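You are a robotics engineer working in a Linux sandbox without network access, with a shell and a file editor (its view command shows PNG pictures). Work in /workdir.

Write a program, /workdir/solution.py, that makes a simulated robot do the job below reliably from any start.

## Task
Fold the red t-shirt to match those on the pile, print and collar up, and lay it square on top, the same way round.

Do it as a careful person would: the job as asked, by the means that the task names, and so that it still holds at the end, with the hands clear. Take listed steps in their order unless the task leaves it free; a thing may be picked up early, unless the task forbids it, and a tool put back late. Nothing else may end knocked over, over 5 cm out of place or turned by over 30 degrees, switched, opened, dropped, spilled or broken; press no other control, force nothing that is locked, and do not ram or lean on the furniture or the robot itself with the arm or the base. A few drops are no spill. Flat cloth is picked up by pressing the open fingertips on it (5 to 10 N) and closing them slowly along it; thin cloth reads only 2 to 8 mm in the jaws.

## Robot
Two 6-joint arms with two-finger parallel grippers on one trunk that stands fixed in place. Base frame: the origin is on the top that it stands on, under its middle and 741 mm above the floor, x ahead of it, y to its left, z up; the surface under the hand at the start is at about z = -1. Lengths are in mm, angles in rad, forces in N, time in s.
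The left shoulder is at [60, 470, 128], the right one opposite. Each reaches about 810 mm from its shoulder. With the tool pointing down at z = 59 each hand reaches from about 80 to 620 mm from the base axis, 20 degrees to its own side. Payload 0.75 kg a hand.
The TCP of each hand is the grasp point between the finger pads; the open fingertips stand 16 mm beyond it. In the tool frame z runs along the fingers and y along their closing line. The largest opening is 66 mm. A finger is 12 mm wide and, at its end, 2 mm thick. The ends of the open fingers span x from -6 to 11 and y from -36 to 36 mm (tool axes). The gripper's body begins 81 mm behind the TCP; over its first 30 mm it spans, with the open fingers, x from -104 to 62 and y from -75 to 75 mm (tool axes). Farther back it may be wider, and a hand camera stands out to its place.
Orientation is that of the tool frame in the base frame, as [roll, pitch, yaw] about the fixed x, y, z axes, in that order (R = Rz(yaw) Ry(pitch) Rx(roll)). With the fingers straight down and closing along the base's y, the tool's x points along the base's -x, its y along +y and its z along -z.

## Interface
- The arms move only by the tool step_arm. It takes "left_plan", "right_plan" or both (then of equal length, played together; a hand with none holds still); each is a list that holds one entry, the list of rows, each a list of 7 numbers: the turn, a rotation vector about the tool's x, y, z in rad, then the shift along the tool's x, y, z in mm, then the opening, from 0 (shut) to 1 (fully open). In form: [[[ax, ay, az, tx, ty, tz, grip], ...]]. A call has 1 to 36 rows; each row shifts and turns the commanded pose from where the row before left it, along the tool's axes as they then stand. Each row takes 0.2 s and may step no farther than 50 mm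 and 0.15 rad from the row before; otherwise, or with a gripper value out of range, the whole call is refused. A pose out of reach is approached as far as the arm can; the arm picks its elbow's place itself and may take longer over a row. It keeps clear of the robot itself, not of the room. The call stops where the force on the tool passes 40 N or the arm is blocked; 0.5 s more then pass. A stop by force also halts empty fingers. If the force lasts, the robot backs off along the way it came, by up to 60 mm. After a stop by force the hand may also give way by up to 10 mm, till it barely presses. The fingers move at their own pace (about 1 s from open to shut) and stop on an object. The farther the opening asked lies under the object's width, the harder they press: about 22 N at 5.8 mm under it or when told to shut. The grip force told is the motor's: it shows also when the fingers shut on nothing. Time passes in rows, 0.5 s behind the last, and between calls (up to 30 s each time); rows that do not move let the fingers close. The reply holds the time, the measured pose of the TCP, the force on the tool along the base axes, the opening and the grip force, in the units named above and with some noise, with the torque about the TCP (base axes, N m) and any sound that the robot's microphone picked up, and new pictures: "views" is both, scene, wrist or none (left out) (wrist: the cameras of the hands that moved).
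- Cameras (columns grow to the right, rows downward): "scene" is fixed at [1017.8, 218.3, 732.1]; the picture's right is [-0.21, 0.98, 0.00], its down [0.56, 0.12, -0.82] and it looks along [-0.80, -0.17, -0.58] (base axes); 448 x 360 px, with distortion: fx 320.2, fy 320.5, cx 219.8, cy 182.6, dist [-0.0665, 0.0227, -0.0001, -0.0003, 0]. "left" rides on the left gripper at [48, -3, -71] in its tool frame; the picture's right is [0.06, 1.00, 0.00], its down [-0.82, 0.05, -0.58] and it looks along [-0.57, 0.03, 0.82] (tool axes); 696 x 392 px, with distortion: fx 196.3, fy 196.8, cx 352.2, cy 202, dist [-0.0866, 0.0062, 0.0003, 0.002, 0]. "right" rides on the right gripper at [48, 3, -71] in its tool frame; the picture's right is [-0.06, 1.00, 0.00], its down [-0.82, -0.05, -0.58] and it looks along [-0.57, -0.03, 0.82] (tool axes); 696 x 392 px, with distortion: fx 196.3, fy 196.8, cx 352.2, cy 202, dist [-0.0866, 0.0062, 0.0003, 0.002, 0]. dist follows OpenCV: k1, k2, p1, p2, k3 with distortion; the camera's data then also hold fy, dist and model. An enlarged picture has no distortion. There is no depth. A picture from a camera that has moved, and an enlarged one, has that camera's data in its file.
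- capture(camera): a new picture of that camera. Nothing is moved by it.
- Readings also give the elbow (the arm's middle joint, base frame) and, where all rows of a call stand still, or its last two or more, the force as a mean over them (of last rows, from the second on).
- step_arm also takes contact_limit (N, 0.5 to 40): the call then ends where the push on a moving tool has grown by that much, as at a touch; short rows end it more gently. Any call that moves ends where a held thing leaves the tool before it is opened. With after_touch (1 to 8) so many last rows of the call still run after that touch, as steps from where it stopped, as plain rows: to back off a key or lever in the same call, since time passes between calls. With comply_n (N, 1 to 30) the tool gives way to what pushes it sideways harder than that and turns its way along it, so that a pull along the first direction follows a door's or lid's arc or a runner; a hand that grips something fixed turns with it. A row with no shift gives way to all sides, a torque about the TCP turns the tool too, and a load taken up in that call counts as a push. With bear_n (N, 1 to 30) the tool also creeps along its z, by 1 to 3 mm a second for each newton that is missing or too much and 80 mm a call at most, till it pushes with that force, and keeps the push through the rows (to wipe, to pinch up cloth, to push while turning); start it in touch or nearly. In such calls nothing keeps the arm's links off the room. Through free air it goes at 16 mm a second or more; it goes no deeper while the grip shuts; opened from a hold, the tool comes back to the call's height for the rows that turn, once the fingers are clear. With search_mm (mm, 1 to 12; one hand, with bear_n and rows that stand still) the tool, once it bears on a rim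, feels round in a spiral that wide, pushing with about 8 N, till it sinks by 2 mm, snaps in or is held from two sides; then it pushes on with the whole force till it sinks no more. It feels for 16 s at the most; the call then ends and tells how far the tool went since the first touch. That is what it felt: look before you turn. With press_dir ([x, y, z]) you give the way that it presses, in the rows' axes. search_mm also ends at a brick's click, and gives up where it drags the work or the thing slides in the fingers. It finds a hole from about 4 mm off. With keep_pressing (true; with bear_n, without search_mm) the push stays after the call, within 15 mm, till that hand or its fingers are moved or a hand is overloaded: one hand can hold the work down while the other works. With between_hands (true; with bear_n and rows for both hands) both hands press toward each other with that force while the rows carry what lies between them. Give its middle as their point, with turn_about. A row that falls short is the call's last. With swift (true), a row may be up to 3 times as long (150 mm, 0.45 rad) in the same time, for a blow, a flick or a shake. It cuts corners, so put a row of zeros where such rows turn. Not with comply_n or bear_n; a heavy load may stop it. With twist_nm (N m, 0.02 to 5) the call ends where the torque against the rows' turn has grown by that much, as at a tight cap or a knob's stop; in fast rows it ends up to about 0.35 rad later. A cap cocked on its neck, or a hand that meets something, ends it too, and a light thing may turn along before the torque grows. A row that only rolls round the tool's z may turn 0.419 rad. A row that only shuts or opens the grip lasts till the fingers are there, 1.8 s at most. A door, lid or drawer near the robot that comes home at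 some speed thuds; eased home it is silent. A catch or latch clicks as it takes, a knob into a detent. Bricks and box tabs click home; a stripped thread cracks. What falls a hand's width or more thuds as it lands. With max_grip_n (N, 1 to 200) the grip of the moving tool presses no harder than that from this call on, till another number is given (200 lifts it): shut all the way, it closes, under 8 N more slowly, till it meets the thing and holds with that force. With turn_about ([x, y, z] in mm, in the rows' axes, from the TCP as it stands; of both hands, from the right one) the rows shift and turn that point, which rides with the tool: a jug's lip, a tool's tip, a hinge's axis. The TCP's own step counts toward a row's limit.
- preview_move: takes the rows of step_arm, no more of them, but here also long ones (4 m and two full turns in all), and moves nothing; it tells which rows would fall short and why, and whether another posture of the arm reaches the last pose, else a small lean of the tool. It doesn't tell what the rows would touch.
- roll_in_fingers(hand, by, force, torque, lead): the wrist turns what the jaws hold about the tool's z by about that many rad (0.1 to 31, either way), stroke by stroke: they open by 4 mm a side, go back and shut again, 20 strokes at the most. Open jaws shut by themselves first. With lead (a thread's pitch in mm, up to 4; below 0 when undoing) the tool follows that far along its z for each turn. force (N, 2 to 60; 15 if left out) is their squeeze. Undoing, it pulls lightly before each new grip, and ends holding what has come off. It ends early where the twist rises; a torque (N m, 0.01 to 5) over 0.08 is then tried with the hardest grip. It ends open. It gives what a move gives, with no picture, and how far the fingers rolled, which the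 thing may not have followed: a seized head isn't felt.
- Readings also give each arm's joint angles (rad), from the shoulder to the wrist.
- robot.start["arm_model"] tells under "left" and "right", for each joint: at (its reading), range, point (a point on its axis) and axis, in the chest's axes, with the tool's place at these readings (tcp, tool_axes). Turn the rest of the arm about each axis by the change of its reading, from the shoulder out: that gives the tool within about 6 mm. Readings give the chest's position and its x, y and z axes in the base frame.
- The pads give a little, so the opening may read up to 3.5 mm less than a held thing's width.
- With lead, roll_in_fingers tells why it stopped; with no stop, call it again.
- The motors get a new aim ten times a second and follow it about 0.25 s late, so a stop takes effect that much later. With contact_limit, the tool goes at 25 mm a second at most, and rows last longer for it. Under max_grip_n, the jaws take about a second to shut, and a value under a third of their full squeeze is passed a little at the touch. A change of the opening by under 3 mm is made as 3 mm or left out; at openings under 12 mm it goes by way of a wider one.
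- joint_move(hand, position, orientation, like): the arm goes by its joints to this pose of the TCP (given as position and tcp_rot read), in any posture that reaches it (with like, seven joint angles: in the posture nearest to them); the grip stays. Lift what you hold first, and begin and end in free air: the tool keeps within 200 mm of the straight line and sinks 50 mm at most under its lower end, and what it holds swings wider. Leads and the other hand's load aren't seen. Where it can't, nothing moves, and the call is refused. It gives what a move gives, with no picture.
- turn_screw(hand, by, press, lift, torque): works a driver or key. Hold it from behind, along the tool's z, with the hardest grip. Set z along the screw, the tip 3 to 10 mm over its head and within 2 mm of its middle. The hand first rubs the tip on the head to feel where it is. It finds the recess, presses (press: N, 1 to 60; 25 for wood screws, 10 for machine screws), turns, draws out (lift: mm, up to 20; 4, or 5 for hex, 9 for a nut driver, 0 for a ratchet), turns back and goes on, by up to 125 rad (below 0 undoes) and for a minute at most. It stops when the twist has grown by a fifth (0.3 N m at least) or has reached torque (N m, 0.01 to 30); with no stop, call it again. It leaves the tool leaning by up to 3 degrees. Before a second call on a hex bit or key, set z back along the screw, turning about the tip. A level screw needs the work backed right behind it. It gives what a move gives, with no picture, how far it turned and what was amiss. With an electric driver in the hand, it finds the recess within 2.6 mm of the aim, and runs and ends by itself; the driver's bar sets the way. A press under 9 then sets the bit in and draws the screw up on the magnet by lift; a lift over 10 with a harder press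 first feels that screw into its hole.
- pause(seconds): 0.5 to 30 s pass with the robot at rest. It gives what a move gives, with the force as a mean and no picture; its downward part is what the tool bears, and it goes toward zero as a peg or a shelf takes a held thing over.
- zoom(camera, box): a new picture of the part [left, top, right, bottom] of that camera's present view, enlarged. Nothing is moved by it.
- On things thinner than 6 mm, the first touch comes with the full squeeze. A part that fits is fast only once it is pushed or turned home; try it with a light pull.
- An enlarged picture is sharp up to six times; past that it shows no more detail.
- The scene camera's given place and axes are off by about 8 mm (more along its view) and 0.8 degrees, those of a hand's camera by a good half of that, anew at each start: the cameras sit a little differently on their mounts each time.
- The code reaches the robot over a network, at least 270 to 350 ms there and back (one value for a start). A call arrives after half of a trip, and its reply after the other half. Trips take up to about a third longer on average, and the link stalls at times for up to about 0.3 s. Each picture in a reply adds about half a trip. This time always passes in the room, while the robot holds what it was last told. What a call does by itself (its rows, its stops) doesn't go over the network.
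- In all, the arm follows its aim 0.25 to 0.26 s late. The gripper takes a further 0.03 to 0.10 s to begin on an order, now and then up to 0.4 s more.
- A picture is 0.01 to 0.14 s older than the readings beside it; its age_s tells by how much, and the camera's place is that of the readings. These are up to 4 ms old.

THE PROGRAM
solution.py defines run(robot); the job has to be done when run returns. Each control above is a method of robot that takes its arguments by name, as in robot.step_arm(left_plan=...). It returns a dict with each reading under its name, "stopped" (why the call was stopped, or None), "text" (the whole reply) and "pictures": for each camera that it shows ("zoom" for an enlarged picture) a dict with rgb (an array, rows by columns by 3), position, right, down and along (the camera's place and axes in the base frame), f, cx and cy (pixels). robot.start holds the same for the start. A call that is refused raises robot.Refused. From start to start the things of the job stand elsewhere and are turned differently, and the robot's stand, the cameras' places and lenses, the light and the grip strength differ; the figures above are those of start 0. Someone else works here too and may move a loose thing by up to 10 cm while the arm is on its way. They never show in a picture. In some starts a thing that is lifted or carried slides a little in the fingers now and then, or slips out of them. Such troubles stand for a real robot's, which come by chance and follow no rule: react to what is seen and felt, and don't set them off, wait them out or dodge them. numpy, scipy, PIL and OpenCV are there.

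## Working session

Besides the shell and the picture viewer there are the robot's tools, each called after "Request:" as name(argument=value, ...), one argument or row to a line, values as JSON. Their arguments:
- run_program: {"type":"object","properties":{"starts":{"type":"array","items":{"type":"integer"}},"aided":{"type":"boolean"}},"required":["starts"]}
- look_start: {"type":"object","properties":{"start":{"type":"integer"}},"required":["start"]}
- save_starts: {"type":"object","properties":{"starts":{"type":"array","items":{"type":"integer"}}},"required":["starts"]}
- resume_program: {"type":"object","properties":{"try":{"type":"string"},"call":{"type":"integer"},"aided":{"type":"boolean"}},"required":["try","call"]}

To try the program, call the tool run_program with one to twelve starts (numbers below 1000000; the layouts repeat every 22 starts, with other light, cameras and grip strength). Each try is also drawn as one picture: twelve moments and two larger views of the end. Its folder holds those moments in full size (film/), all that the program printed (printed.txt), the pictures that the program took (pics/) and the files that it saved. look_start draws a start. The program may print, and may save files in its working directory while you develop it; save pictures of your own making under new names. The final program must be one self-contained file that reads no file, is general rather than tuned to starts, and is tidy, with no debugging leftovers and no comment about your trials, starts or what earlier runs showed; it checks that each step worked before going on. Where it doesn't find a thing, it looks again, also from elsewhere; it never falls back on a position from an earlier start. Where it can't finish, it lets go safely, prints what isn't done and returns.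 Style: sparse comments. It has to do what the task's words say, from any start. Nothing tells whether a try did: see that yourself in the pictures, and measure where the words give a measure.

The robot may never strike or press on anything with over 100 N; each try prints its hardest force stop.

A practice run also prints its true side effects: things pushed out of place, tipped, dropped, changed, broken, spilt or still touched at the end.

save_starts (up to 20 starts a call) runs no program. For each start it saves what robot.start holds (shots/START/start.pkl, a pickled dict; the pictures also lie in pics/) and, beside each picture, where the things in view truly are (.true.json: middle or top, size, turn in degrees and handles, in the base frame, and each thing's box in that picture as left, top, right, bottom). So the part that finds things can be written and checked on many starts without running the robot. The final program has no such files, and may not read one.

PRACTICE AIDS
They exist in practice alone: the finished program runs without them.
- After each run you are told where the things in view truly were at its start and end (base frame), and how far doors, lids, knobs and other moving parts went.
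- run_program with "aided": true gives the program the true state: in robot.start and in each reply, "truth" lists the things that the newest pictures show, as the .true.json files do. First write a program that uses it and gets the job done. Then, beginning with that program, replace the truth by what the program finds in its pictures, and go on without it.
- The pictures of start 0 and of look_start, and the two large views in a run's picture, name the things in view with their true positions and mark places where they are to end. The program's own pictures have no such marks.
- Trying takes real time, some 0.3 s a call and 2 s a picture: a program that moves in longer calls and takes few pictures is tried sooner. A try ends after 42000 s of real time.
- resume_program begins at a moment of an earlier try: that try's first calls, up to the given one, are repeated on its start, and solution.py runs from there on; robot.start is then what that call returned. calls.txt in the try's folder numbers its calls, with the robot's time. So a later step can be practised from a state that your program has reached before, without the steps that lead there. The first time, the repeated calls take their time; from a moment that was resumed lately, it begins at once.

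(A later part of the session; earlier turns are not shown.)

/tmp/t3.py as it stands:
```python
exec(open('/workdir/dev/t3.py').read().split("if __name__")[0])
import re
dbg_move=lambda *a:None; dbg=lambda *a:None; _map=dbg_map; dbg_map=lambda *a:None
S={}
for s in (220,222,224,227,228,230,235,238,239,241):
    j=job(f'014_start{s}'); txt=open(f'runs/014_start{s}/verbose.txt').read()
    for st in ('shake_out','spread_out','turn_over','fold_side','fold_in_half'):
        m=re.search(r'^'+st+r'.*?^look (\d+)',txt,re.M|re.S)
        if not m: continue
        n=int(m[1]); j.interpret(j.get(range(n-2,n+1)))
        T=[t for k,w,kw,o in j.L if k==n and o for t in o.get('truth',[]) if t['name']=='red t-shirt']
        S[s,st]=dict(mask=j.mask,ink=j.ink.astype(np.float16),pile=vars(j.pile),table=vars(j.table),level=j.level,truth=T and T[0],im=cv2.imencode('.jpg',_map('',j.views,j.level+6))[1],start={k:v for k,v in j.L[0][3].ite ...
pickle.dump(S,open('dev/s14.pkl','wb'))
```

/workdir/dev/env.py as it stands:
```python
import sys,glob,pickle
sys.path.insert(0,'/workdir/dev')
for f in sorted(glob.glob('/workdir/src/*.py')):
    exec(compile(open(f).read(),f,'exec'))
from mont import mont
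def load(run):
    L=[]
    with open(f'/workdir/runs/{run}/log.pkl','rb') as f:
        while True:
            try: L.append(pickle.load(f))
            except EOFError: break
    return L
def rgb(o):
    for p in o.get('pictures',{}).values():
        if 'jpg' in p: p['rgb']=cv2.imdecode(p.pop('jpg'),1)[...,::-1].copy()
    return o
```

Request:
run_program(
  starts=[440,441,443,444,446,447,449,451,452,453,458,460],
  aided=true,
)

```text
start 440: the program ran to its end; ended at 308 s after 72 calls; force stops 0; side effects: none; picture: runs/016_start440/film.png
truly, at the start (base frame, mm): red t-shirt middle [428.0, -251.0, 28.0], its own corners (two of the hem, then the upper outer ends) [[504.0, -277.0, -1.0], [441.0, -223.0, 2.0], [446.0, -167.0, -1.0], [477.0, -344.0, -1.0]], the middle of its top edge [331.0, -220.0, 7.0], 18% lying open; folded red t-shirt middle [290.0, 248.0, 29.0], turned 80.0 degrees; folded red t-shirt middle [281.0, 252.0, 8.0], turned 77.0 degrees
truly, at the end (base frame, mm): red t-shirt middle [297.0, 252.0, 54.0], its own corners (two of the hem, then the upper outer ends) [[195.0, 207.0, 48.0], [230.0, 283.0, 46.0], [273.0, 228.0, 49.0], [300.0, 166.0, 48.0]], the middle of its top edge [193.0, 257.0, 45.0], 27% lying open; folded red t-shirt middle [288.0, 245.0, 29.0], turned 80.0 degrees; folded red t-shirt middle [279.0, 250.0, 8.0], turned 78.0 degrees
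shake spread turn side half stack 307.1
real 2843 s

start 441: the program ran to its end; ended at 353 s after 78 calls; force stops 0; side effects: js pile was pushed out of place; picture: runs/016_start441/film.png
truly, at the start (base frame, mm): red t-shirt middle [323.0, -238.0, 24.0], its own corners (two of the hem, then the upper outer ends) [[398.0, -266.0, -4.0], [337.0, -210.0, -1.0], [344.0, -154.0, -4.0], [369.0, -332.0, -4.0]], the middle of its top edge [227.0, -203.0, 4.0], 18% lying open; folded red t-shirt middle [181.0, 214.0, 26.0], turned 102.0 degrees; folded red t-shirt middle [170.0, 204.0, 5.0], turned 99.0 degrees
truly, at the end (base frame, mm): red t-shirt middle [298.0, -153.0, 2.0], its own corners (two of the hem, then the upper outer ends) [[455.0, -390.0, -4.0], [283.0, -389.0, 3.0], [272.0, -11.0, 2.0], [494.0, -13.0, 3.0]], the middle of its top edge [235.0, 36.0, -4.0], 69% lying open; folded red t-shirt middle [261.0, 229.0, 26.0], turned 96.0 degrees; folded red t-shirt middle [254.0, 224.0, 5.0], turned 93.0 degrees
shake spread turn shake spread turn 352.1
real 2717 s

start 443: the program ran to its end; ended at 328 s after 70 calls; force stops 0; side effects: none; picture: runs/016_start443/film.png
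truly, at the start (base frame, mm): red t-shirt middle [319.0, -258.0, 27.0], its own corners (two of the hem, then the upper outer ends) [[399.0, -271.0, -2.0], [328.0, -229.0, 1.0], [323.0, -172.0, -2.0], [383.0, -342.0, -2.0]], the middle of its top edge [219.0, -244.0, 6.0], 18% lying open; folded red t-shirt middle [402.0, 345.0, 28.0], turned 113.0 degrees; folded red t-shirt middle [394.0, 337.0, 7.0], turned 111.0 degrees
truly, at the end (base frame, mm): red t-shirt middle [302.0, -173.0, 3.0], its own corners (two of the hem, then the upper outer ends) [[405.0, -405.0, -2.0], [246.0, -393.0, 7.0], [211.0, -39.0, 10.0], [518.0, -102.0, -2.0]], the middle of its top edge [297.0, 31.0, -1.0], 75% lying open; folded red t-shirt middle [402.0, 345.0, 28.0], turned 113.0 degrees; folded red t-shirt middle [394.0, 337.0, 7.0], turned 111.0 degrees
shake spread turn shake spread turn 327.1
real 2878 s

start 444: the program ran to its end; ended at 375 s after 89 calls; force stops 0; side effects: none; picture: runs/016_start444/film.png
truly, at the start (base frame, mm): red t-shirt middle [364.0, -283.0, 26.0], its own corners (two of the hem, then the upper outer ends) [[437.0, -317.0, -3.0], [380.0, -256.0, 0.0], [391.0, -201.0, -3.0], [403.0, -380.0, -3.0]], the middle of its top edge [271.0, -241.0, 5.0], 18% lying open; folded red t-shirt middle [322.0, 112.0, 27.0], turned 86.0 degrees
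truly, at the end (base frame, mm): red t-shirt middle [348.0, 132.0, 50.0], its own corners (two of the hem, then the upper outer ends) [[261.0, 72.0, 46.0], [275.0, 139.0, 44.0], [298.0, 89.0, 61.0], [319.0, 115.0, 49.0]], the middle of its top edge [242.0, 123.0, 39.0], 29% lying open; folded red t-shirt middle [333.0, 127.0, 27.0], turned 90.0 degrees; folded red t-shirt middle [325.0, 140.0, 6.0], turned 88.0 degrees
shake spread turn side half stack 374.4
real 2871 s

start 446: the program ran to its end; ended at 365 s after 80 calls; force stops 0; side effects: none; picture: runs/016_start446/film.png
truly, at the start (base frame, mm): red t-shirt middle [302.0, -157.0, 28.0], its own corners (two of the hem, then the upper outer ends) [[381.0, -168.0, 0.0], [309.0, -128.0, 3.0], [303.0, -71.0, -1.0], [368.0, -239.0, -1.0]], the middle of its top edge [201.0, -145.0, 7.0], 18% lying open; folded red t-shirt middle [192.0, 259.0, 29.0], turned 118.0 degrees; folded red t-shirt middle [185.0, 251.0, 8.0], turned 116.0 degrees
truly, at the end (base frame, mm): red t-shirt middle [423.0, -66.0, 12.0], its own corners (two of the hem, then the upper outer ends) [[385.0, -192.0, 0.0], [453.0, -130.0, -1.0], [303.0, 94.0, 2.0], [269.0, -120.0, 1.0]], the middle of its top edge [438.0, 109.0, -1.0], 34% lying open; folded red t-shirt middle [192.0, 259.0, 29.0], turned 118.0 degrees; folded red t-shirt middle [185.0, 251.0, 8.0], turned 116.0 degrees
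shake spread turn side shake shake shake 363.9
real 3009 s

start 447: the program ran to its end; ended at 366 s after 90 calls; force stops 1, the hardest at 40 N; side effects: none; picture: runs/016_start447/film.png
truly, at the start (base frame, mm): red t-shirt middle [287.0, -250.0, 25.0], its own corners (two of the hem, then the upper outer ends) [[351.0, -298.0, -3.0], [308.0, -227.0, 0.0], [331.0, -175.0, -3.0], [304.0, -353.0, -3.0]], the middle of its top edge [205.0, -189.0, 5.0], 18% lying open; folded red t-shirt middle [306.0, 176.0, 27.0], turned 107.0 degrees; folded red t-shirt middle [296.0, 164.0, 6.0], turned 105.0 degrees
truly, at the end (base frame, mm): red t-shirt middle [314.0, 180.0, 51.0], its own corners (two of the hem, then the upper outer ends) [[263.0, 81.0, 45.0], [248.0, 160.0, 46.0], [294.0, 123.0, 50.0], [371.0, 118.0, 52.0]], the middle of its top edge [208.0, 125.0, 39.0], 28% lying open; folded red t-shirt middle [299.0, 168.0, 27.0], turned 114.0 degrees; folded red t-shirt middle [292.0, 183.0, 6.0], turned 109.0 degrees
shake spread turn side half stack 365.1
real 2793 s

start 449: the program ran to its end; ended at 539 s after 135 calls; force stops 0; side effects: none; picture: runs/016_start449/film.png
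truly, at the start (base frame, mm): red t-shirt middle [117.0, 153.0, 29.0], its own corners (two of the hem, then the upper outer ends) [[39.0, 171.0, 1.0], [107.0, 124.0, 4.0], [108.0, 67.0, 0.0], [59.0, 241.0, 0.0]], the middle of its top edge [217.0, 132.0, 8.0], 18% lying open; folded red t-shirt middle [219.0, -259.0, 30.0], turned -104.0 degrees; folded red t-shirt middle [229.0, -260.0, 9.0], turned -106.0 degrees
truly, at the end (base frame, mm): red t-shirt middle [198.0, -255.0, 53.0], its own corners (two of the hem, then the upper outer ends) [[278.0, -226.0, 47.0], [283.0, -321.0, 47.0], [208.0, -246.0, 47.0], [244.0, -296.0, 56.0]], the middle of its top edge [317.0, -246.0, 42.0], 28% lying open; folded red t-shirt middle [214.0, -255.0, 30.0], turned -92.0 degrees; folded red t-shirt middle [222.0, -261.0, 9.0], turned -96.0 degrees
draw shake spread turn turn side half !a move ended early: out of reach stack 538.6
real 3042 s

start 451: the program ran to its end; ended at 400 s after 96 calls; force stops 0; side effects: none; picture: runs/016_start451/film.png
truly, at the start (base frame, mm): red t-shirt middle [330.0, -61.0, 21.0], its own corners (two of the hem, then the upper outer ends) [[411.0, -61.0, -7.0], [334.0, -31.0, -4.0], [320.0, 25.0, -7.0], [407.0, -133.0, -7.0]], the middle of its top edge [229.0, -63.0, 1.0], 18% lying open; folded red t-shirt middle [325.0, 448.0, 23.0], turned 92.0 degrees; folded red t-shirt middle [316.0, 447.0, 2.0], turned 89.0 degrees
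truly, at the end (base frame, mm): red t-shirt middle [351.0, 434.0, 46.0], its own corners (two of the hem, then the upper outer ends) [[247.0, 410.0, 42.0], [283.0, 472.0, 44.0], [376.0, 445.0, 38.0], [318.0, 353.0, 42.0]], the middle of its top edge [238.0, 460.0, 35.0], 29% lying open; folded red t-shirt middle [336.0, 433.0, 23.0], turned 80.0 degrees; folded red t-shirt middle [330.0, 442.0, 2.0], turned 80.0 degrees
shake spread turn side half stack 399.4
real 2882 s

start 452: the program ran to its end; ended at 384 s after 96 calls; force stops 0; side effects: none; picture: runs/016_start452/film.png
truly, at the start (base frame, mm): red t-shirt middle [349.0, -24.0, 28.0], its own corners (two of the hem, then the upper outer ends) [[422.0, -59.0, 0.0], [366.0, 2.0, 3.0], [377.0, 58.0, -1.0], [387.0, -122.0, -1.0]], the middle of its top edge [257.0, 19.0, 7.0], 18% lying open; folded red t-shirt middle [352.0, 441.0, 29.0], turned 87.0 degrees; folded red t-shirt middle [343.0, 440.0, 8.0], turned 85.0 degrees
truly, at the end (base frame, mm): red t-shirt middle [355.0, 443.0, 52.0], its own corners (two of the hem, then the upper outer ends) [[253.0, 394.0, 58.0], [285.0, 469.0, 53.0], [327.0, 449.0, 54.0], [337.0, 415.0, 49.0]], the middle of its top edge [245.0, 451.0, 41.0], 28% lying open; folded red t-shirt middle [342.0, 437.0, 29.0], turned 83.0 degrees; folded red t-shirt middle [337.0, 448.0, 8.0], turned 81.0 degrees
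shake spread turn side half stack 383.4
real 2821 s

start 453: the program ran to its end; ended at 495 s after 122 calls; force stops 0; side effects: none; picture: runs/016_start453/film.png
truly, at the start (base frame, mm): red t-shirt middle [127.0, 137.0, 24.0], its own corners (two of the hem, then the upper outer ends) [[53.0, 168.0, -5.0], [112.0, 110.0, -2.0], [104.0, 54.0, -5.0], [84.0, 233.0, -5.0]], the middle of its top edge [222.0, 99.0, 3.0], 18% lying open; folded red t-shirt middle [155.0, -247.0, 25.0], turned -125.0 degrees; folded red t-shirt middle [165.0, -245.0, 4.0], turned -127.0 degrees
truly, at the end (base frame, mm): red t-shirt middle [150.0, -241.0, 48.0], its own corners (two of the hem, then the upper outer ends) [[215.0, -235.0, 41.0], [220.0, -343.0, 42.0], [145.0, -221.0, 40.0], [193.0, -210.0, 51.0]], the middle of its top edge [258.0, -302.0, 37.0], 29% lying open; folded red t-shirt middle [157.0, -241.0, 25.0], turned -106.0 degrees; folded red t-shirt middle [159.0, -249.0, 4.0], turned -112.0 degrees
shake spread turn turn side half stack 494.9
real 3049 s

start 458: the program ran to its end; ended at 345 s after 79 calls; force stops 0; side effects: none; picture: runs/016_start458/film.png
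truly, at the start (base frame, mm): red t-shirt middle [410.0, -240.0, 22.0], its own corners (two of the hem, then the upper outer ends) [[484.0, -270.0, -6.0], [424.0, -213.0, -3.0], [432.0, -157.0, -7.0], [454.0, -335.0, -7.0]], the middle of its top edge [314.0, -204.0, 2.0], 18% lying open; folded red t-shirt middle [294.0, 278.0, 23.0], turned 107.0 degrees; folded red t-shirt middle [284.0, 264.0, 3.0], turned 105.0 degrees
truly, at the end (base frame, mm): red t-shirt middle [291.0, -192.0, 2.0], its own corners (two of the hem, then the upper outer ends) [[205.0, -389.0, -5.0], [409.0, -382.0, -6.0], [398.0, -96.0, -2.0], [161.0, -90.0, 19.0]], the middle of its top edge [229.0, -9.0, -6.0], 63% lying open; folded red t-shirt middle [279.0, 284.0, 23.0], turned 107.0 degrees; folded red t-shirt middle [270.0, 270.0, 3.0], turned 104.0 degrees
shake shake !the left hand holds no cloth shake spread turn !the left hand holds no cloth 344.2
real 3062 s

start 460: the program ran to its end; ended at 373 s after 89 calls; force stops 0; side effects: none; picture: runs/016_start460/film.png
truly, at the start (base frame, mm): red t-shirt middle [294.0, -167.0, 30.0], its own corners (two of the hem, then the upper outer ends) [[375.0, -166.0, 2.0], [298.0, -136.0, 5.0], [283.0, -81.0, 1.0], [371.0, -239.0, 1.0]], the middle of its top edge [192.0, -170.0, 9.0], 18% lying open; folded red t-shirt middle [272.0, 302.0, 31.0], turned 82.0 degrees; folded red t-shirt middle [262.0, 306.0, 10.0], turned 80.0 degrees
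truly, at the end (base frame, mm): red t-shirt middle [302.0, 286.0, 56.0], its own corners (two of the hem, then the upper outer ends) [[201.0, 258.0, 51.0], [235.0, 330.0, 51.0], [262.0, 257.0, 66.0], [296.0, 241.0, 60.0]], the middle of its top edge [193.0, 305.0, 43.0], 27% lying open; folded red t-shirt middle [285.0, 300.0, 31.0], turned 73.0 degrees; folded red t-shirt middle [276.0, 305.0, 10.0], turned 72.0 degrees
shake spread turn side half stack 372.4
real 2751 s
```

```bash
cd /workdir && cat dev/stages.py dev/ends.py; python3 dev/ends.py 16 4 400 440 444 447 449 451 452 453 460
```

```text
"""[ST=..] python3 dev/stages.py run cols width starts.. : first look after each stage"""
exec(open('/workdir/dev/env.py').read())
import re
ims=[];labs=[]
for s in sys.argv[4:]:
    d=f'/workdir/runs/{int(sys.argv[1]):03d}_start{s}'; txt=open(d+'/verbose.txt').read(); cur=None
    mir=float(re.search(r'pile \[ *[-\d.]+ +([-\d.]+)',txt)[1])<0
    for l in txt.splitlines():
        w=l.split()[0] if l.split() else ''
        if w in os.environ.get('ST','spread_out turn_over fold_side fold_in_half').split(): cur=w
        m=re.match(r'look (\d+)',l)
        if m and cur:
            im=cv2.imread(f'{d}/m{int(m[1]):03d}_look.jpg'); ims.append(im[130:630,210:770] if not mir else im[130:630,480:1040]); labs.append(f'{s} {m[1]} {cur}'); cur=None
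mont(ims,'/workdir/pics/a.png',int(sys.argv[2]),int(sys.argv[3]),labs)
"""python3 dev/ends.py run cols width starts.. : packet before the stack and the pile after it"""
exec(open('/workdir/dev/env.py').read())
import re
ims=[];labs=[]
def crop(f,c,r=170):
    im=cv2.copyMakeBorder(cv2.imread(f),200,200,200,200,cv2.BORDER_CONSTANT); i,j=((np.array(c)-CORNER)/CELL*2).astype(int)+200; k=int(r/CELL*2)
    return im[i-k:i+k,j-k:j+k]
for s in sys.argv[4:]:
    d=f'/workdir/runs/{int(sys.argv[1]):03d}_start{s}'; txt=open(d+'/verbose.txt').read()
    n=None
    for l in txt.splitlines():
        m=re.match(r'look (\d+) .*pile \[ *([-\d.]+) +([-\d.]+)',l)
        if m: n,p=int(m[1]),(float(m[2]),float(m[3]))
        m=re.match(r'stack \[ *([-\d.]+) +([-\d.]+)',l)
        if m and not os.environ.get('NOP'): ims.append(crop(f'{d}/m{n:03d}_look.jpg',(float(m[1]),float(m[2])))); labs.append(f'{s} {n}')
        if l.startswith('TOP'): ims.append(crop(f'{d}/m{n:03d}_end.jpg',p)); labs.append(f'{s} {n} end'); print(s,l)
mont(ims,'/workdir/pics/a.png',int(sys.argv[2]),int(sys.argv[3]),labs)
440 TOP [4. 0.] 210 210 6.0 68.0 [26. 36.] 15.0
444 TOP [  4. -10.] 218 229 7.0 62.0 [29. 25.] 18.0
447 TOP [-19.   0.] 216 223 7.0 66.0 [ 6. 39.] 33.0
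449 TOP [-4. -5.] 216 216 3.0 64.0 [-32.  19.] 18.0
451 TOP [  1. -12.] 217 218 0.0 64.0 [20. 20.] 13.0
452 TOP [-9. -2.] 220 222 8.0 66.0 [11. 34.] 31.0
453 TOP [-7.  1.] 223 223 5.0 62.0 [-1. 19.] 21.0
460 TOP [ -4. -19.] 200 195 8.0 70.0 [19. 16.] 22.0
```

View /workdir/pics/a.png

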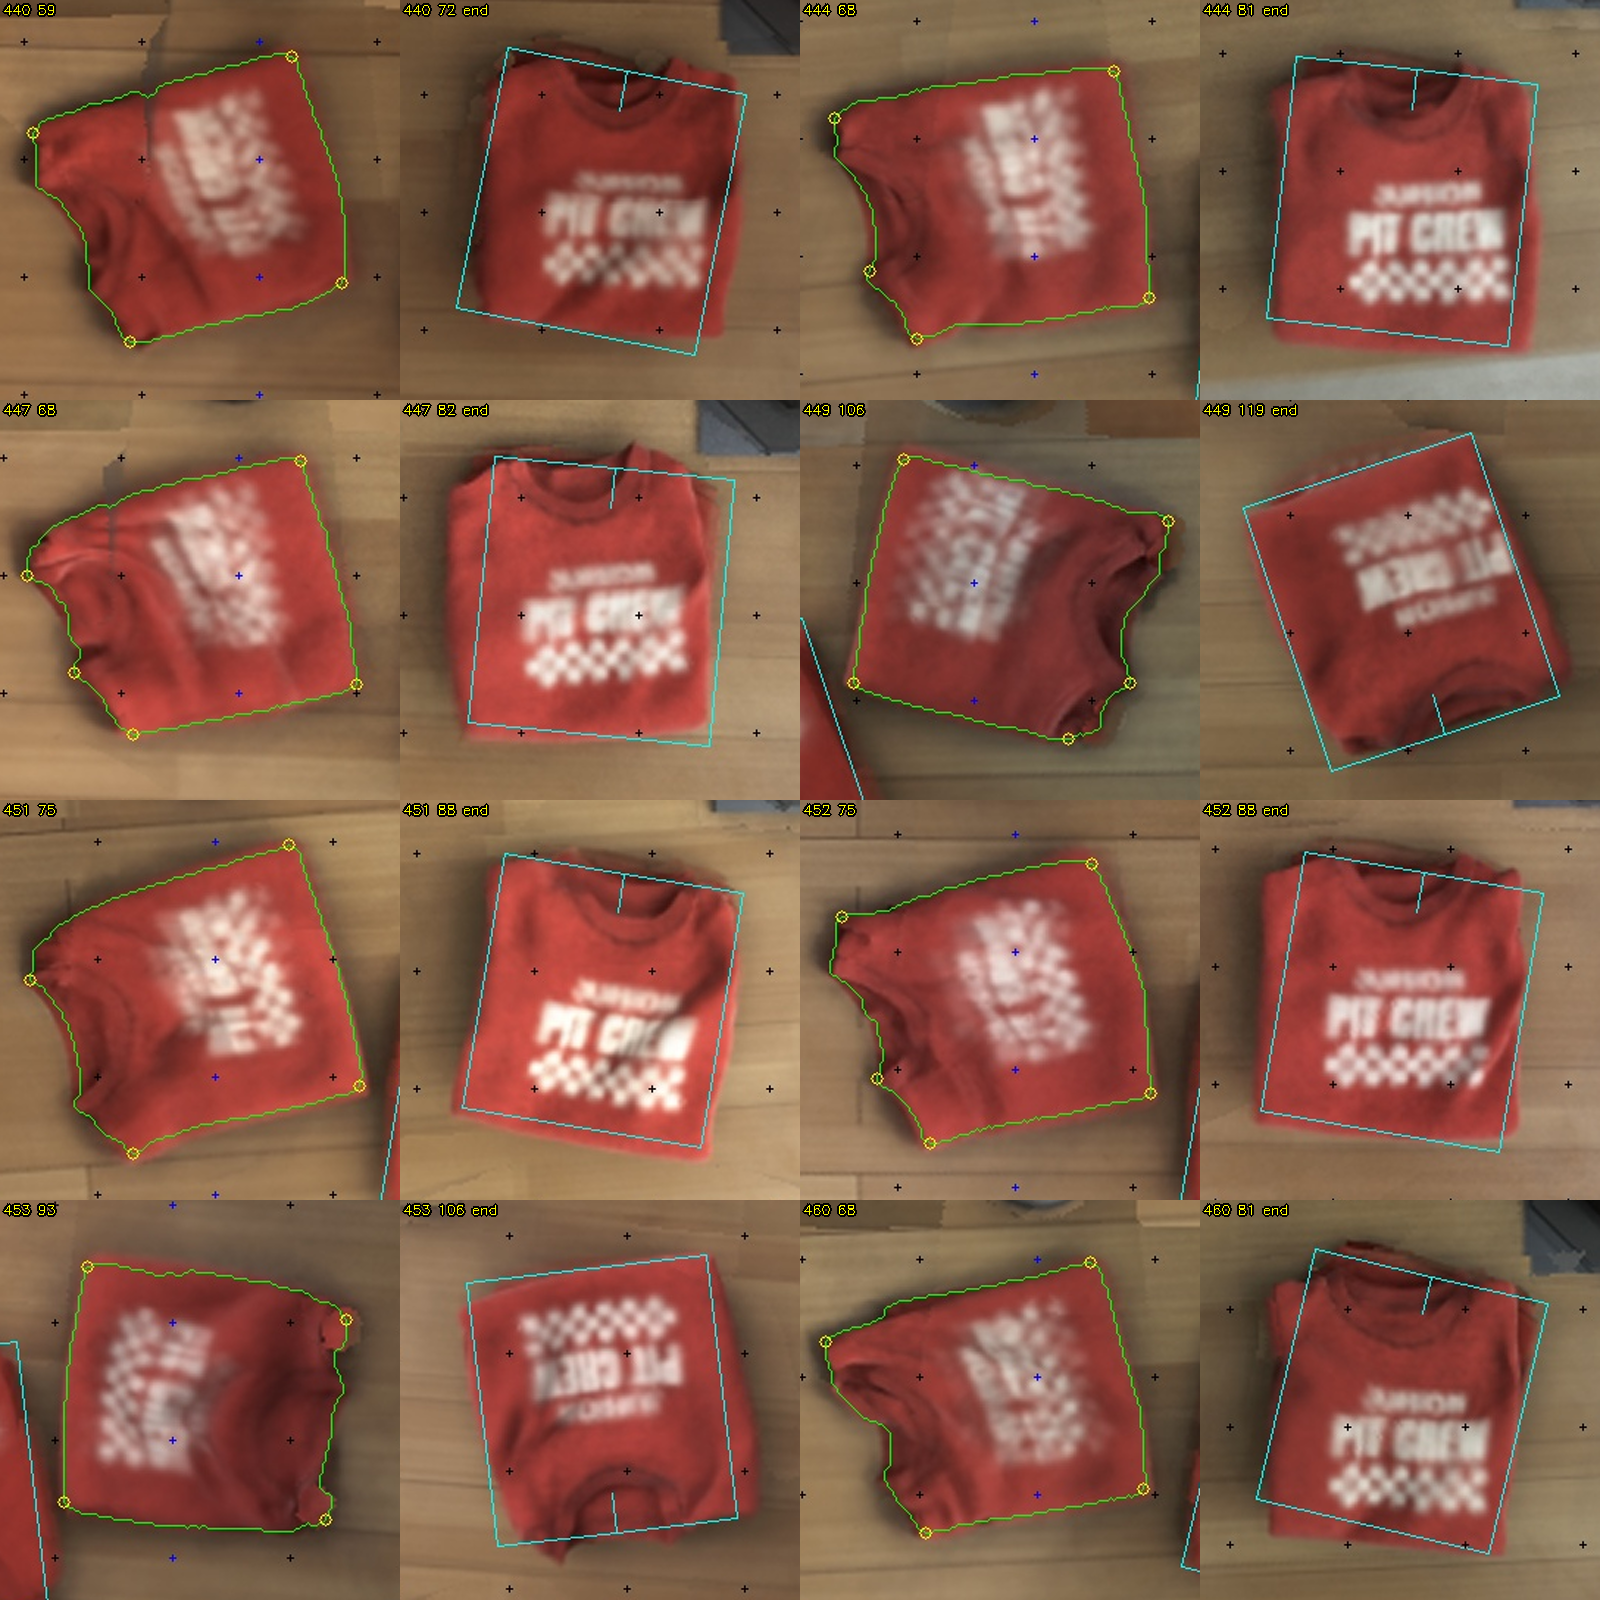

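```bash
cd /workdir && ST="spread_out turn_over fold_side" python3 dev/stages.py 16 6 330 440 444 447 451 452 460 446 441 443 458; ST="turn_over fold_side" python3 dev/tr.py 16 440 444 447 451 452 460 446 441 443 458 449 453
```

```text
== 440
42 turn_over [-238,0,2] [-56,15,16] [-132,361,16] [-327,357,2] [-78,448,2] top 34
50 fold_side [-159,3,20] [-73,15,16] [-125,355,10] [-70,371,32] [-93,447,2] top 32
== 444
50 turn_over [-222,-19,2] [-57,6,14] [-140,389,8] [-331,345,14] [-81,454,2] top 36
58 fold_side [-161,-9,30] [-76,3,14] [-145,384,8] [-75,365,16] [-95,452,2] top 36
== 447
51 turn_over [-212,1,2] [-64,22,20] [-126,375,8] [-325,371,6] [-69,469,2] top 34
59 fold_side [-148,6,16] [-82,19,20] [-135,369,8] [-78,370,32] [-81,464,2] top 36
== 451
42 turn_over [-236,-4,2] [-40,12,20] [-120,381,12] [-311,361,12] [-62,459,2] top 34
50 fold_side [-138,1,12] [-58,11,20] [-124,375,12] [-76,365,26] [-69,456,2] top 34
== 452
42 turn_over [-214,-23,2] [-45,3,20] [-105,369,10] [-311,328,10] [-72,446,2] top 36
50 fold_side [-139,-10,18] [-65,0,22] [-104,361,8] [-71,351,22] [-82,440,2] top 34
== 460
42 turn_over [-232,-6,2] [-53,8,20] [-130,378,14] [-331,366,2] [-71,454,2] top 30
50 fold_side [-136,-4,10] [-72,4,20] [-131,366,18] [-66,367,32] [-85,448,2] top 34
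== 446
42 turn_over [-197,-21,2] [-49,11,8] [-124,375,14] [-337,332,4] [-91,447,2] top 34
50 fold_side [-152,3,20] [-71,13,10] [-92,385,14] [-35,360,24] [-53,453,2] top 34
== 441
50 turn_over [-222,-13,2] [-66,9,10] [-128,381,16] [-325,342,14] [-82,445,4] top 40
== 443
42 turn_over [-126,12,2] [-47,37,24] [-100,339,14] [-317,314,2] [-79,432,4] top 38
== 458
72 turn_over [25,29,4] [-181,12,2] [-232,281,6] [3,330,28] [-80,397,2] top 40
== 449
50 turn_over [-230,9,2] [-12,31,24] [-51,382,32] [-353,315,2] [-117,453,2] top 36
67 fold_side [-59,0,8] [-151,-10,10] [-47,347,16] [-102,388,6] [-53,448,2] top 40
== 453
50 turn_over [-230,-25,2] [-16,-5,14] [-123,358,8] [-333,304,10] [-96,444,2] top 30
67 fold_side [-64,27,6] [-150,-20,24] [-61,347,22] [-99,375,6] [-128,451,2] top 34
```

View /workdir/pics/a.png

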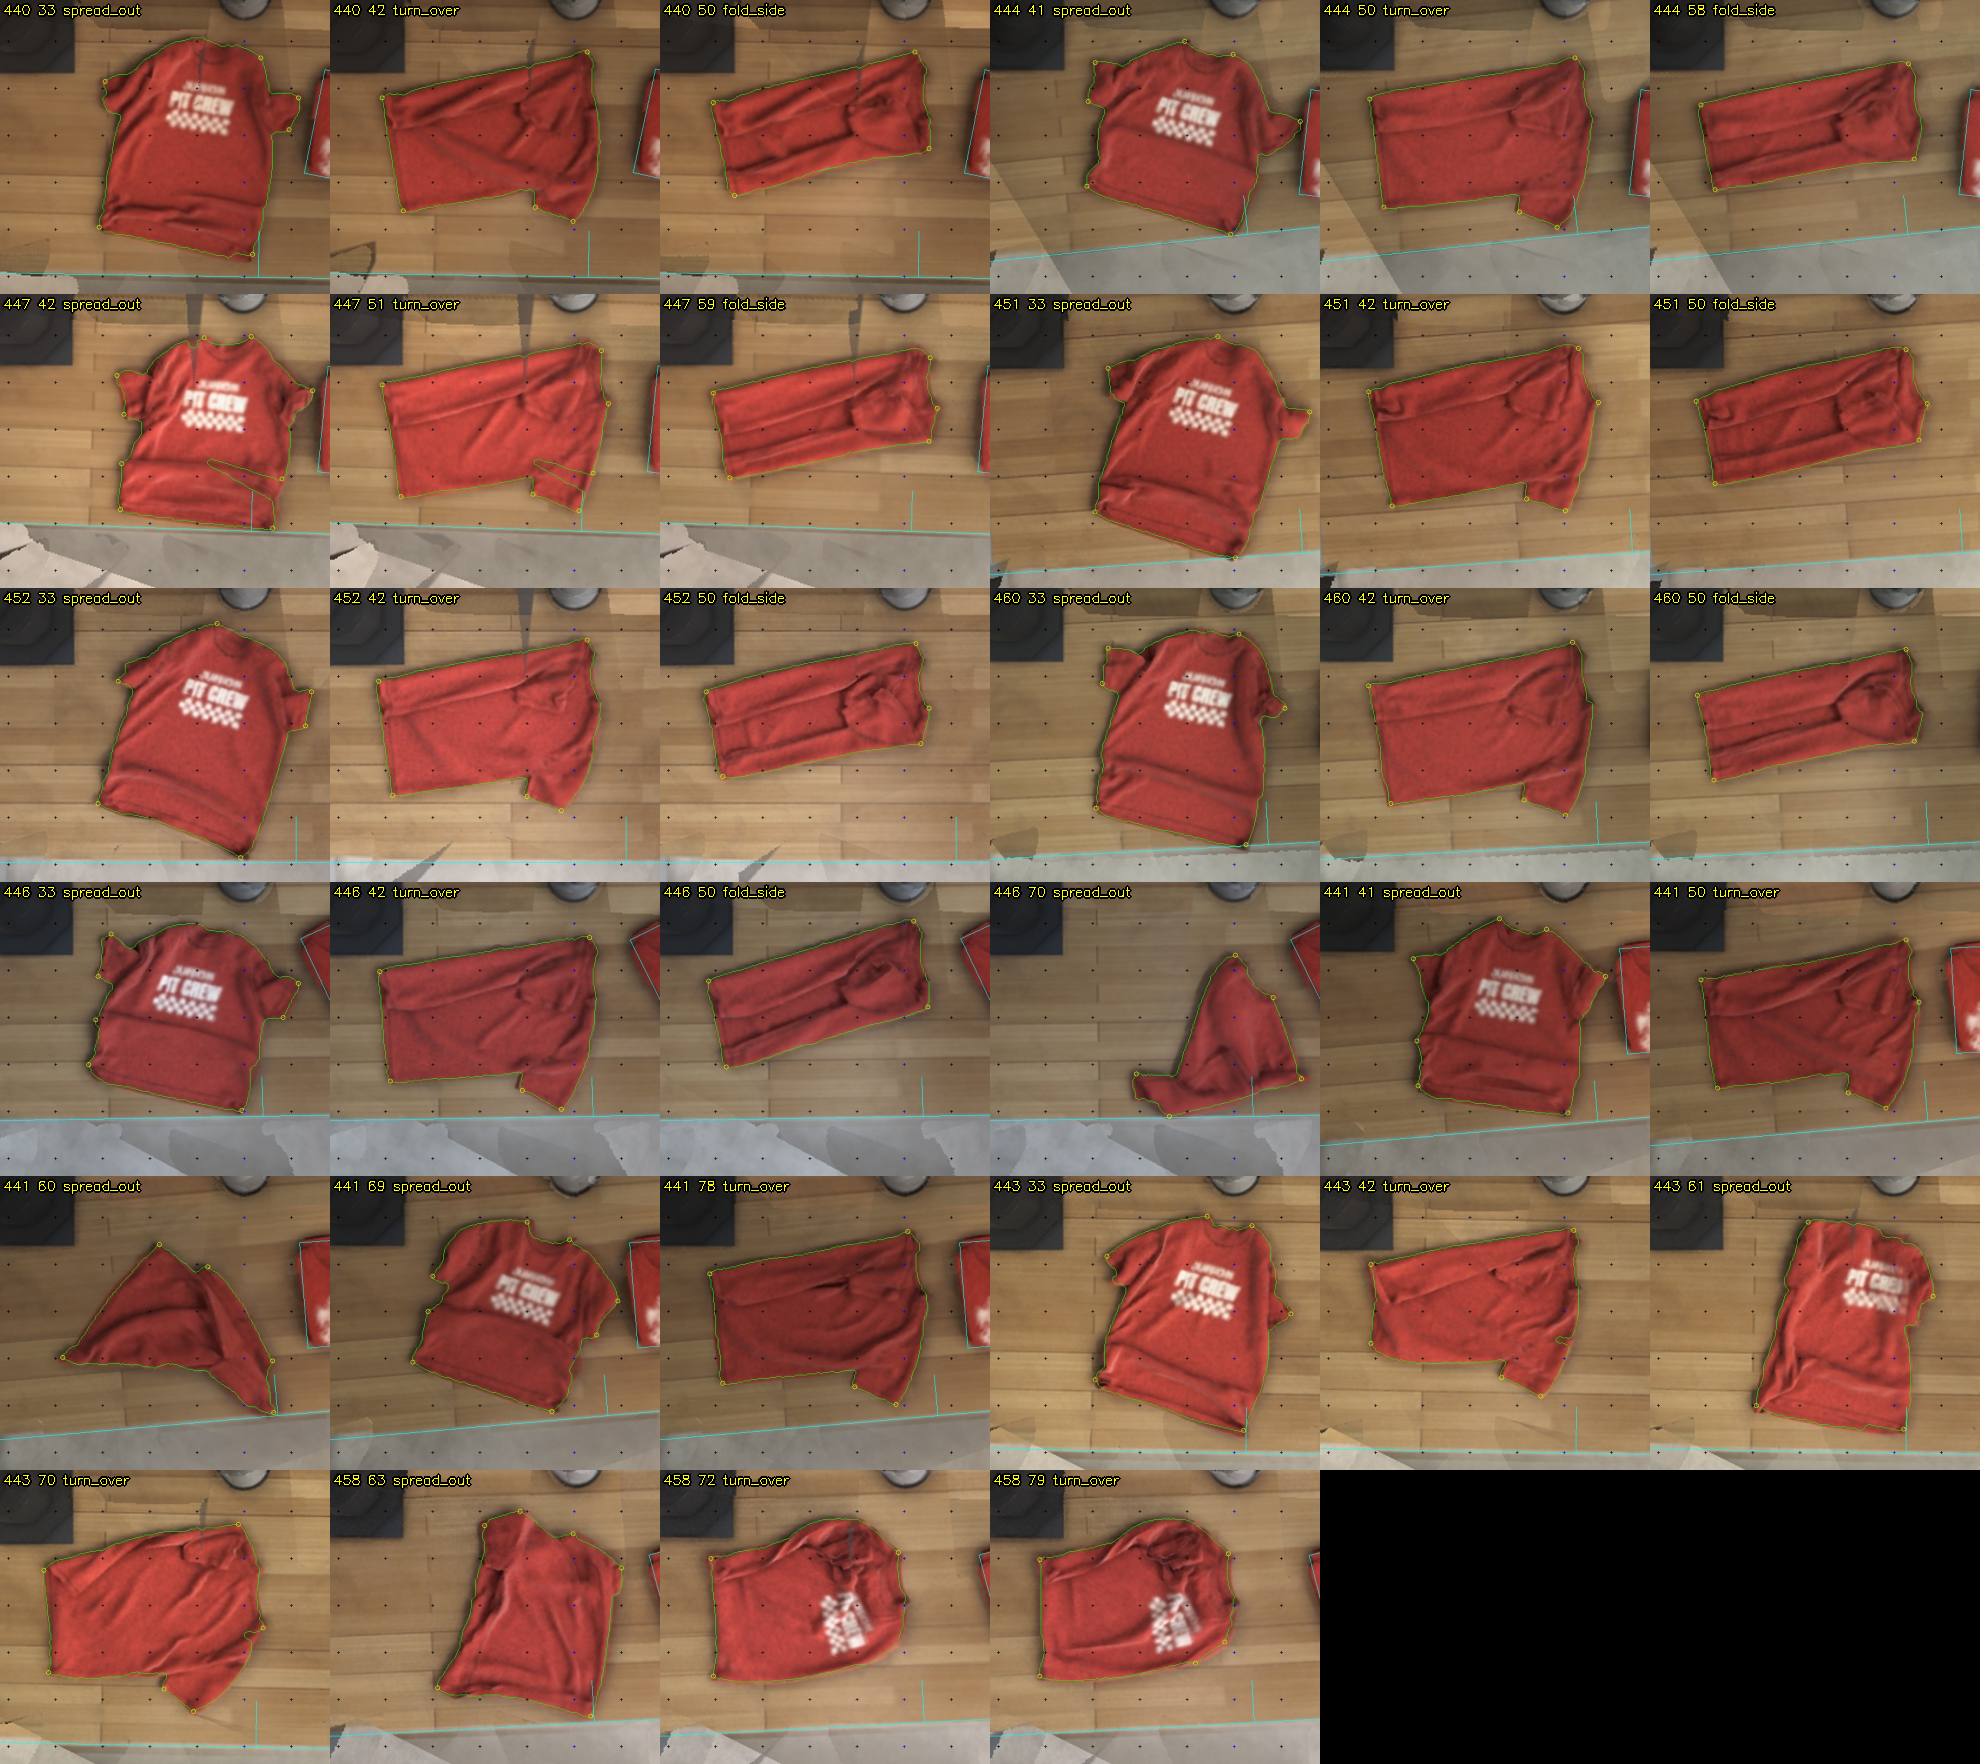

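```bash
cd /workdir && for s in 441 446 443 458 449; do echo == $s; grep -E "^(box|flanks|no plan|   |SETBACK|fold_|pairs|shake|spread|turn|draw)" runs/016_start$s/verbose.txt | cut -c1-230 | head -$([ $s = 449 ] && echo 40 || echo 17); done; cat dev/t3.py
```

```text
== 441
box [ 321. -246.] 110.0 149 196 0.96 ink 0.0
flanks []
pairs [(56, [335.0, -135.0], [385.0, -350.0]), (23, [212.0, -188.0], [385.0, -350.0]), (-31, [212.0, -188.0], [412.0, -262.0])]
shake_out [165.  -82.5] -15.0 11
box [ 314. -143.] 78.0 297 345 1.03 ink 3062.5
flanks [([205.0, 56.0], -12, 1, 4, 334, 294, 0), ([138.0, -278.0], -11, -1, 7, 335, 295, 0), ([415.0, -354.0], 73, -1, 23, 291, 352, 0)]
spread_out [135. -90.] -10.0 360 11 276
box [ 301. -126.] 82.0 377 338 0.98 ink 10537.5
flanks [([465.0, -315.0], -188, 1, 8, 330, 386, 1), ([515.0, 13.0], 171, -1, 15, 330, 380, 1), ([466.0, -315.0], -188, 1, 16, 330, 386, 1)]
turn_over 68.03298127233745 [ 240.  -412.5] 102.0 35 60 446
box [ 305. -178.] 98.0 246 442 1.08 ink 0.0
flanks [([218.0, -412.0], -262, 1, 32, 236, 446, 1)]
spread_out [ 165.  -157.5] 5.0 360 14 178
no plan (0, [('left', [419.0, -355.0], 0), ('right', [244.0, -377.0], 115)])
pairs [(350, [135.0, 25.0], [450.0, -375.0]), (322, [492.0, -18.0], [220.0, -410.0]), (226, [460.0, -98.0], [220.0, -410.0])]
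shake_out [165.  -82.5] -15.0 12
box [ 316. -132.] 85.0 216 377 0.97 ink 0.0
== 446
box [ 304. -166.] 127.0 150 200 0.96 ink 0.0
flanks []
pairs [(31, [285.0, -52.0], [395.0, -245.0]), (-5, [205.0, -100.0], [395.0, -245.0]), (-50, [352.0, -90.0], [395.0, -245.0])]
shake_out [172.5 -90. ] -0.0 11
box [ 333. -109.] 91.0 299 351 1.06 ink 5375.0
flanks [([179.0, 62.0], 1, 1, 2, 343, 299, 0), ([195.0, -287.0], 4, -1, 5, 343, 298, 0)]
spread_out [142.5 -75. ] -15.0 330 5 285
box [ 290. -127.] 78.0 366 346 0.99 ink 10293.75
flanks [([429.0, -333.0], -193, 1, 4, 338, 368, 1), ([503.0, 1.0], 168, -1, 5, 337, 370, 1)]
turn_over 66.67546414411305 [ 232.5 -412.5] 102.0 37 60 449
box [ 292. -181.] 96.0 264 456 1.05 ink 0.0
flanks [([441.0, -395.0], 95, -1, 21, 247, 453, 1), ([193.0, -420.0], -264, 1, 30, 247, 452, 1)]
fold_side {'right': array([-30.28780639,  28.05930386]), 'left': array([ 49.78822448, 358.18686885])} {'right': np.float64(-44.265869217509106), 'left': np.float64(-65.78646128900112)}
box [ 249. -181.] 107.0 197 460 1.0 ink 0.0
fold_in_half [ 249. -181.] 197 460 239.72878920541996 {'left': array([-80.62048691, 242.06053489]), 'right': array([ 82.40911355, 219.91961029])} 315 58
no plan (4, [('left', [112.0, -7.0], 35), ('right', [274.0, 19.0], 54)]) 
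   [-2.6  0.3] stop 1 ['left hit'] {'left': [107.5, -0.2, 71.4, -2.6, -0.1, -0.1], 'right': [272.0, 26.9, 71.4, 0.3, -0.0, -0.0]}
== 443
box [ 326. -266.] 123.0 148 197 0.97 ink 0.0
flanks []
pairs [(31, [305.0, -155.0], [410.0, -348.0]), (3, [208.0, -228.0], [410.0, -348.0]), (-39, [208.0, -228.0], [420.0, -262.0])]
shake_out [202.5  -7.5] -25.0 0
box [341. -99.] 70.0 300 352 1.03 ink 3250.0
flanks [([260.0, 116.0], -21, 1, 2, 343, 297, 0), ([144.0, -214.0], -18, -1, 3, 343, 298, 0), ([414.0, -324.0], 66, -1, 22, 294, 362, 0)]
spread_out [142.5 -37.5] -15.0 390 8 285
box [315. -80.] 73.0 409 339 0.98 ink 10531.25
flanks [([461.0, -300.0], -198, 1, 8, 334, 412, 1), ([565.0, 20.0], 161, -1, 13, 333, 420, 1)]
turn_over 66.09070933319391 [ 232.5 -412.5] 102.0 38 60 444
box [ 282. -184.] 98.0 256 429 1.04 ink 0.0
flanks []
pairs [(296, [128.0, 20.0], [368.0, -410.0]), (291, [480.0, -50.0], [200.0, -410.0]), (192, [440.0, -132.0], [200.0, -410.0])]
shake_out [202.5  -7.5] -25.0 0
box [375. -63.] 60.0 229 381 0.94 ink 0.0
flanks [([188.0, -88.0], 36, 1, 10, 304, 402, 1)]
spread_out [142.5 -30. ] -15.0 390 8 246
== 458
box [ 409. -257.] 103.0 147 184 0.96 ink 25.0
flanks []
pairs [(52, [422.0, -148.0], [472.0, -355.0]), (37, [300.0, -192.0], [472.0, -355.0]), (-17, [300.0, -192.0], [498.0, -278.0])]
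shake_out [187.5 -67.5] -20.0 4
box [ 429. -140.] 70.0 180 395 0.9 ink 143.75
flanks []
pairs [(190, [528.0, 68.0], [468.0, -305.0]), (114, [360.0, -48.0], [410.0, -362.0]), (75, [528.0, 68.0], [318.0, -145.0])]
shake_out [187.5 -67.5] -20.0 4
box [ 421. -166.] 67.0 155 438 0.91 ink 6.25
flanks []
pairs [(140, [370.0, -62.0], [395.0, -390.0]), (45, [320.0, -162.0], [395.0, -390.0]), (-3, [535.0, 58.0], [320.0, -162.0])]
shake_out [187.5 -67.5] -20.0 4
SETBACK the left hand holds no cloth
box [ 303. -130.] 99.0 161 281 0.96 ink 0.0
flanks []
pairs [(-17, [395.0, -110.0], [255.0, -268.0]), (-38, [252.0, 8.0], [255.0, -268.0]), (-54, [328.0, 15.0], [255.0, -268.0])]
shake_out [187.5 -60. ] -20.0 3
== 449
box [106. 159.] -60.0 148 201 0.95 ink 43.75
flanks []
pairs [(24, [28.0, 248.0], [108.0, 48.0]), (-11, [28.0, 248.0], [222.0, 115.0]), (-54, [12.0, 162.0], [222.0, 115.0])]
shake_out [ 307.5 -150. ] 25.0 1
no plan (8775, [('left', [42.0, 238.0], 195), ('right', [111.0, 64.0], 67)]) 
   [-1.1  2. ] stop 8 ['right hit'] {'left': [487.5, 173.9, 48.9, -1.1, 0.0, 0.0], 'right': [671.3, -220.3, 48.9, 2.0, 0.4, 0.2]} 
   [-1.1  2.3] stop 8 ['right hit'] {'left': [487.5, 173.9, 48.9, -1.1, 0.0, 0.0], 'right': [671.3, -220.3, 48.9, 2.3, 0.4, 0.2]} 
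   [-0.9  2.3] stop 8 ['right hit'] {'left': [487.5, 173.9, 48.9, -0.9, 0.0, 0.0], 'right': [671.3, -220.3, 48.9, 2.3, 0.4, 0.2]} 
   [-0.6  1.5] stop 8 ['right hit'] {'left': [487.5, 173.9, 48.9, -0.6, 0.0, 0.0], 'right': [671.3, -220.3, 48.9, 1.5, 0.4, 0.2]}
draw_in [107.5  47.5] [430. -40.]
box [234.  94.] -88.0 264 184 0.97 ink 150.0
flanks []
pairs [(186, [162.0, 200.0], [432.0, -52.0]), (160, [98.0, 98.0], [432.0, -52.0]), (78, [268.0, 180.0], [432.0, -52.0])]
shake_out [247.5  45. ] 25.0 2
box [358. 134.] -71.0 334 350 1.05 ink 8993.75
flanks [([147.0, 244.0], 18, 1, 4, 340, 328, 0), ([256.0, -84.0], 19, -1, 8, 340, 331, 0)]
spread_out [135.  60.] 10.0 390 8 282
box [319.  90.] -80.0 429 340 0.97 ink 0.0
flanks [([498.0, 293.0], 191, -1, 7, 337, 437, 1), ([564.0, -40.0], -169, 1, 13, 335, 439, 1)]
turn_over 29.0 [232.5 412.5] -102.0 37 -20 343
box [298. 164.] -100.0 307 440 1.02 ink 9225.0
flanks [([476.0, 358.0], -99, 1, 14, 287, 441, 1), ([191.0, 405.0], 260, -1, 21, 287, 452, 1)]
turn_over 66.78122917258636 [232.5 412.5] -102.0 37 60 424
box [296. 183.] -98.0 259 460 1.05 ink 0.0
flanks [([447.0, 404.0], -94, 1, 22, 246, 465, 1), ([201.0, 423.0], 264, -1, 31, 246, 465, 1)]
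fold_side {'left': array([-30.54961643,  28.80723727]), 'right': array([ 30.58333552, 357.95206211])} {'left': np.float64(-42.57789278062097), 'right': np.float64(-74.34692790942577)}
box [256. 183.] -106.0 200 464 1.0 ink 0.0
fold_in_half [256. 183.] 200 464 235.84093078828369 {'right': array([ 84.74835541, 232.19373791]), 'left': array([-87.53310509, 223.44998119])} 335 58
box [216.  24.] -104.0 209 230 0.98 ink 11112.5
SETBACK a move ended early: out of reach
box [216.  24.] -104.0 209 230 0.99 ink 11025.0
exec(open('/workdir/dev/env.py').read()); exec(open('/workdir/dev/fake.py').read())
def job(run_,ns=range(1,12)):
    L=load(run_); j=Job(Fake(L[0][3])); j.errors,j.level=[l[2] for l in L if l[1]=='calibration'][0][:2]; j.floor=j.level
    get=lambda ns:[View(c,o).correct(j.errors) for n,what,kw,o in L if n in ns and o for c in rgb(o)['pictures']]
    V=get(range(1,12)); j.table=find_table(V,j.level); j.interpret(V); j.get=get; j.L=L
    return j
if __name__=='__main__':
  dbg_move=lambda *a:None
  ims=[]
  for d in sorted(glob.glob('runs/008_*'))+sorted(glob.glob('runs/007_*')):
    j=job(d[5:]); print('==',d,[(t['centre'],t['yaw']+90) for t in j.L[11][3]['truth'] if 'fold' in t['name'] and t['centre'][2]>15]); t=time.time()
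    j.feel_table(); p=j.tip_pairs()[0]
    print(j.shake_out(p) or ('draw',j.draw_in(p)), round(time.time()-t,1))
    if d[-2:] in('16','61') and '007' in d:
        j.interpret(j.get((23,24,25)))
        for f in flanks(j.mask): print(f.corner,f.angle,f.handed,f.misfit,f.width,f.length,j.turn_over(f))
    g=j.folding_place()
    ims.append(dbg_map('',j.views,j.level+6,[j.mask],[j.pile,j.table,g.place([[-70,0],[-70,465],[-345,430],[-435,330],[-345,290],[-345,0],[0,0]])],[t[0] for t in p.values()]))
  mont(ims,'pics/a.png',4,500)
```

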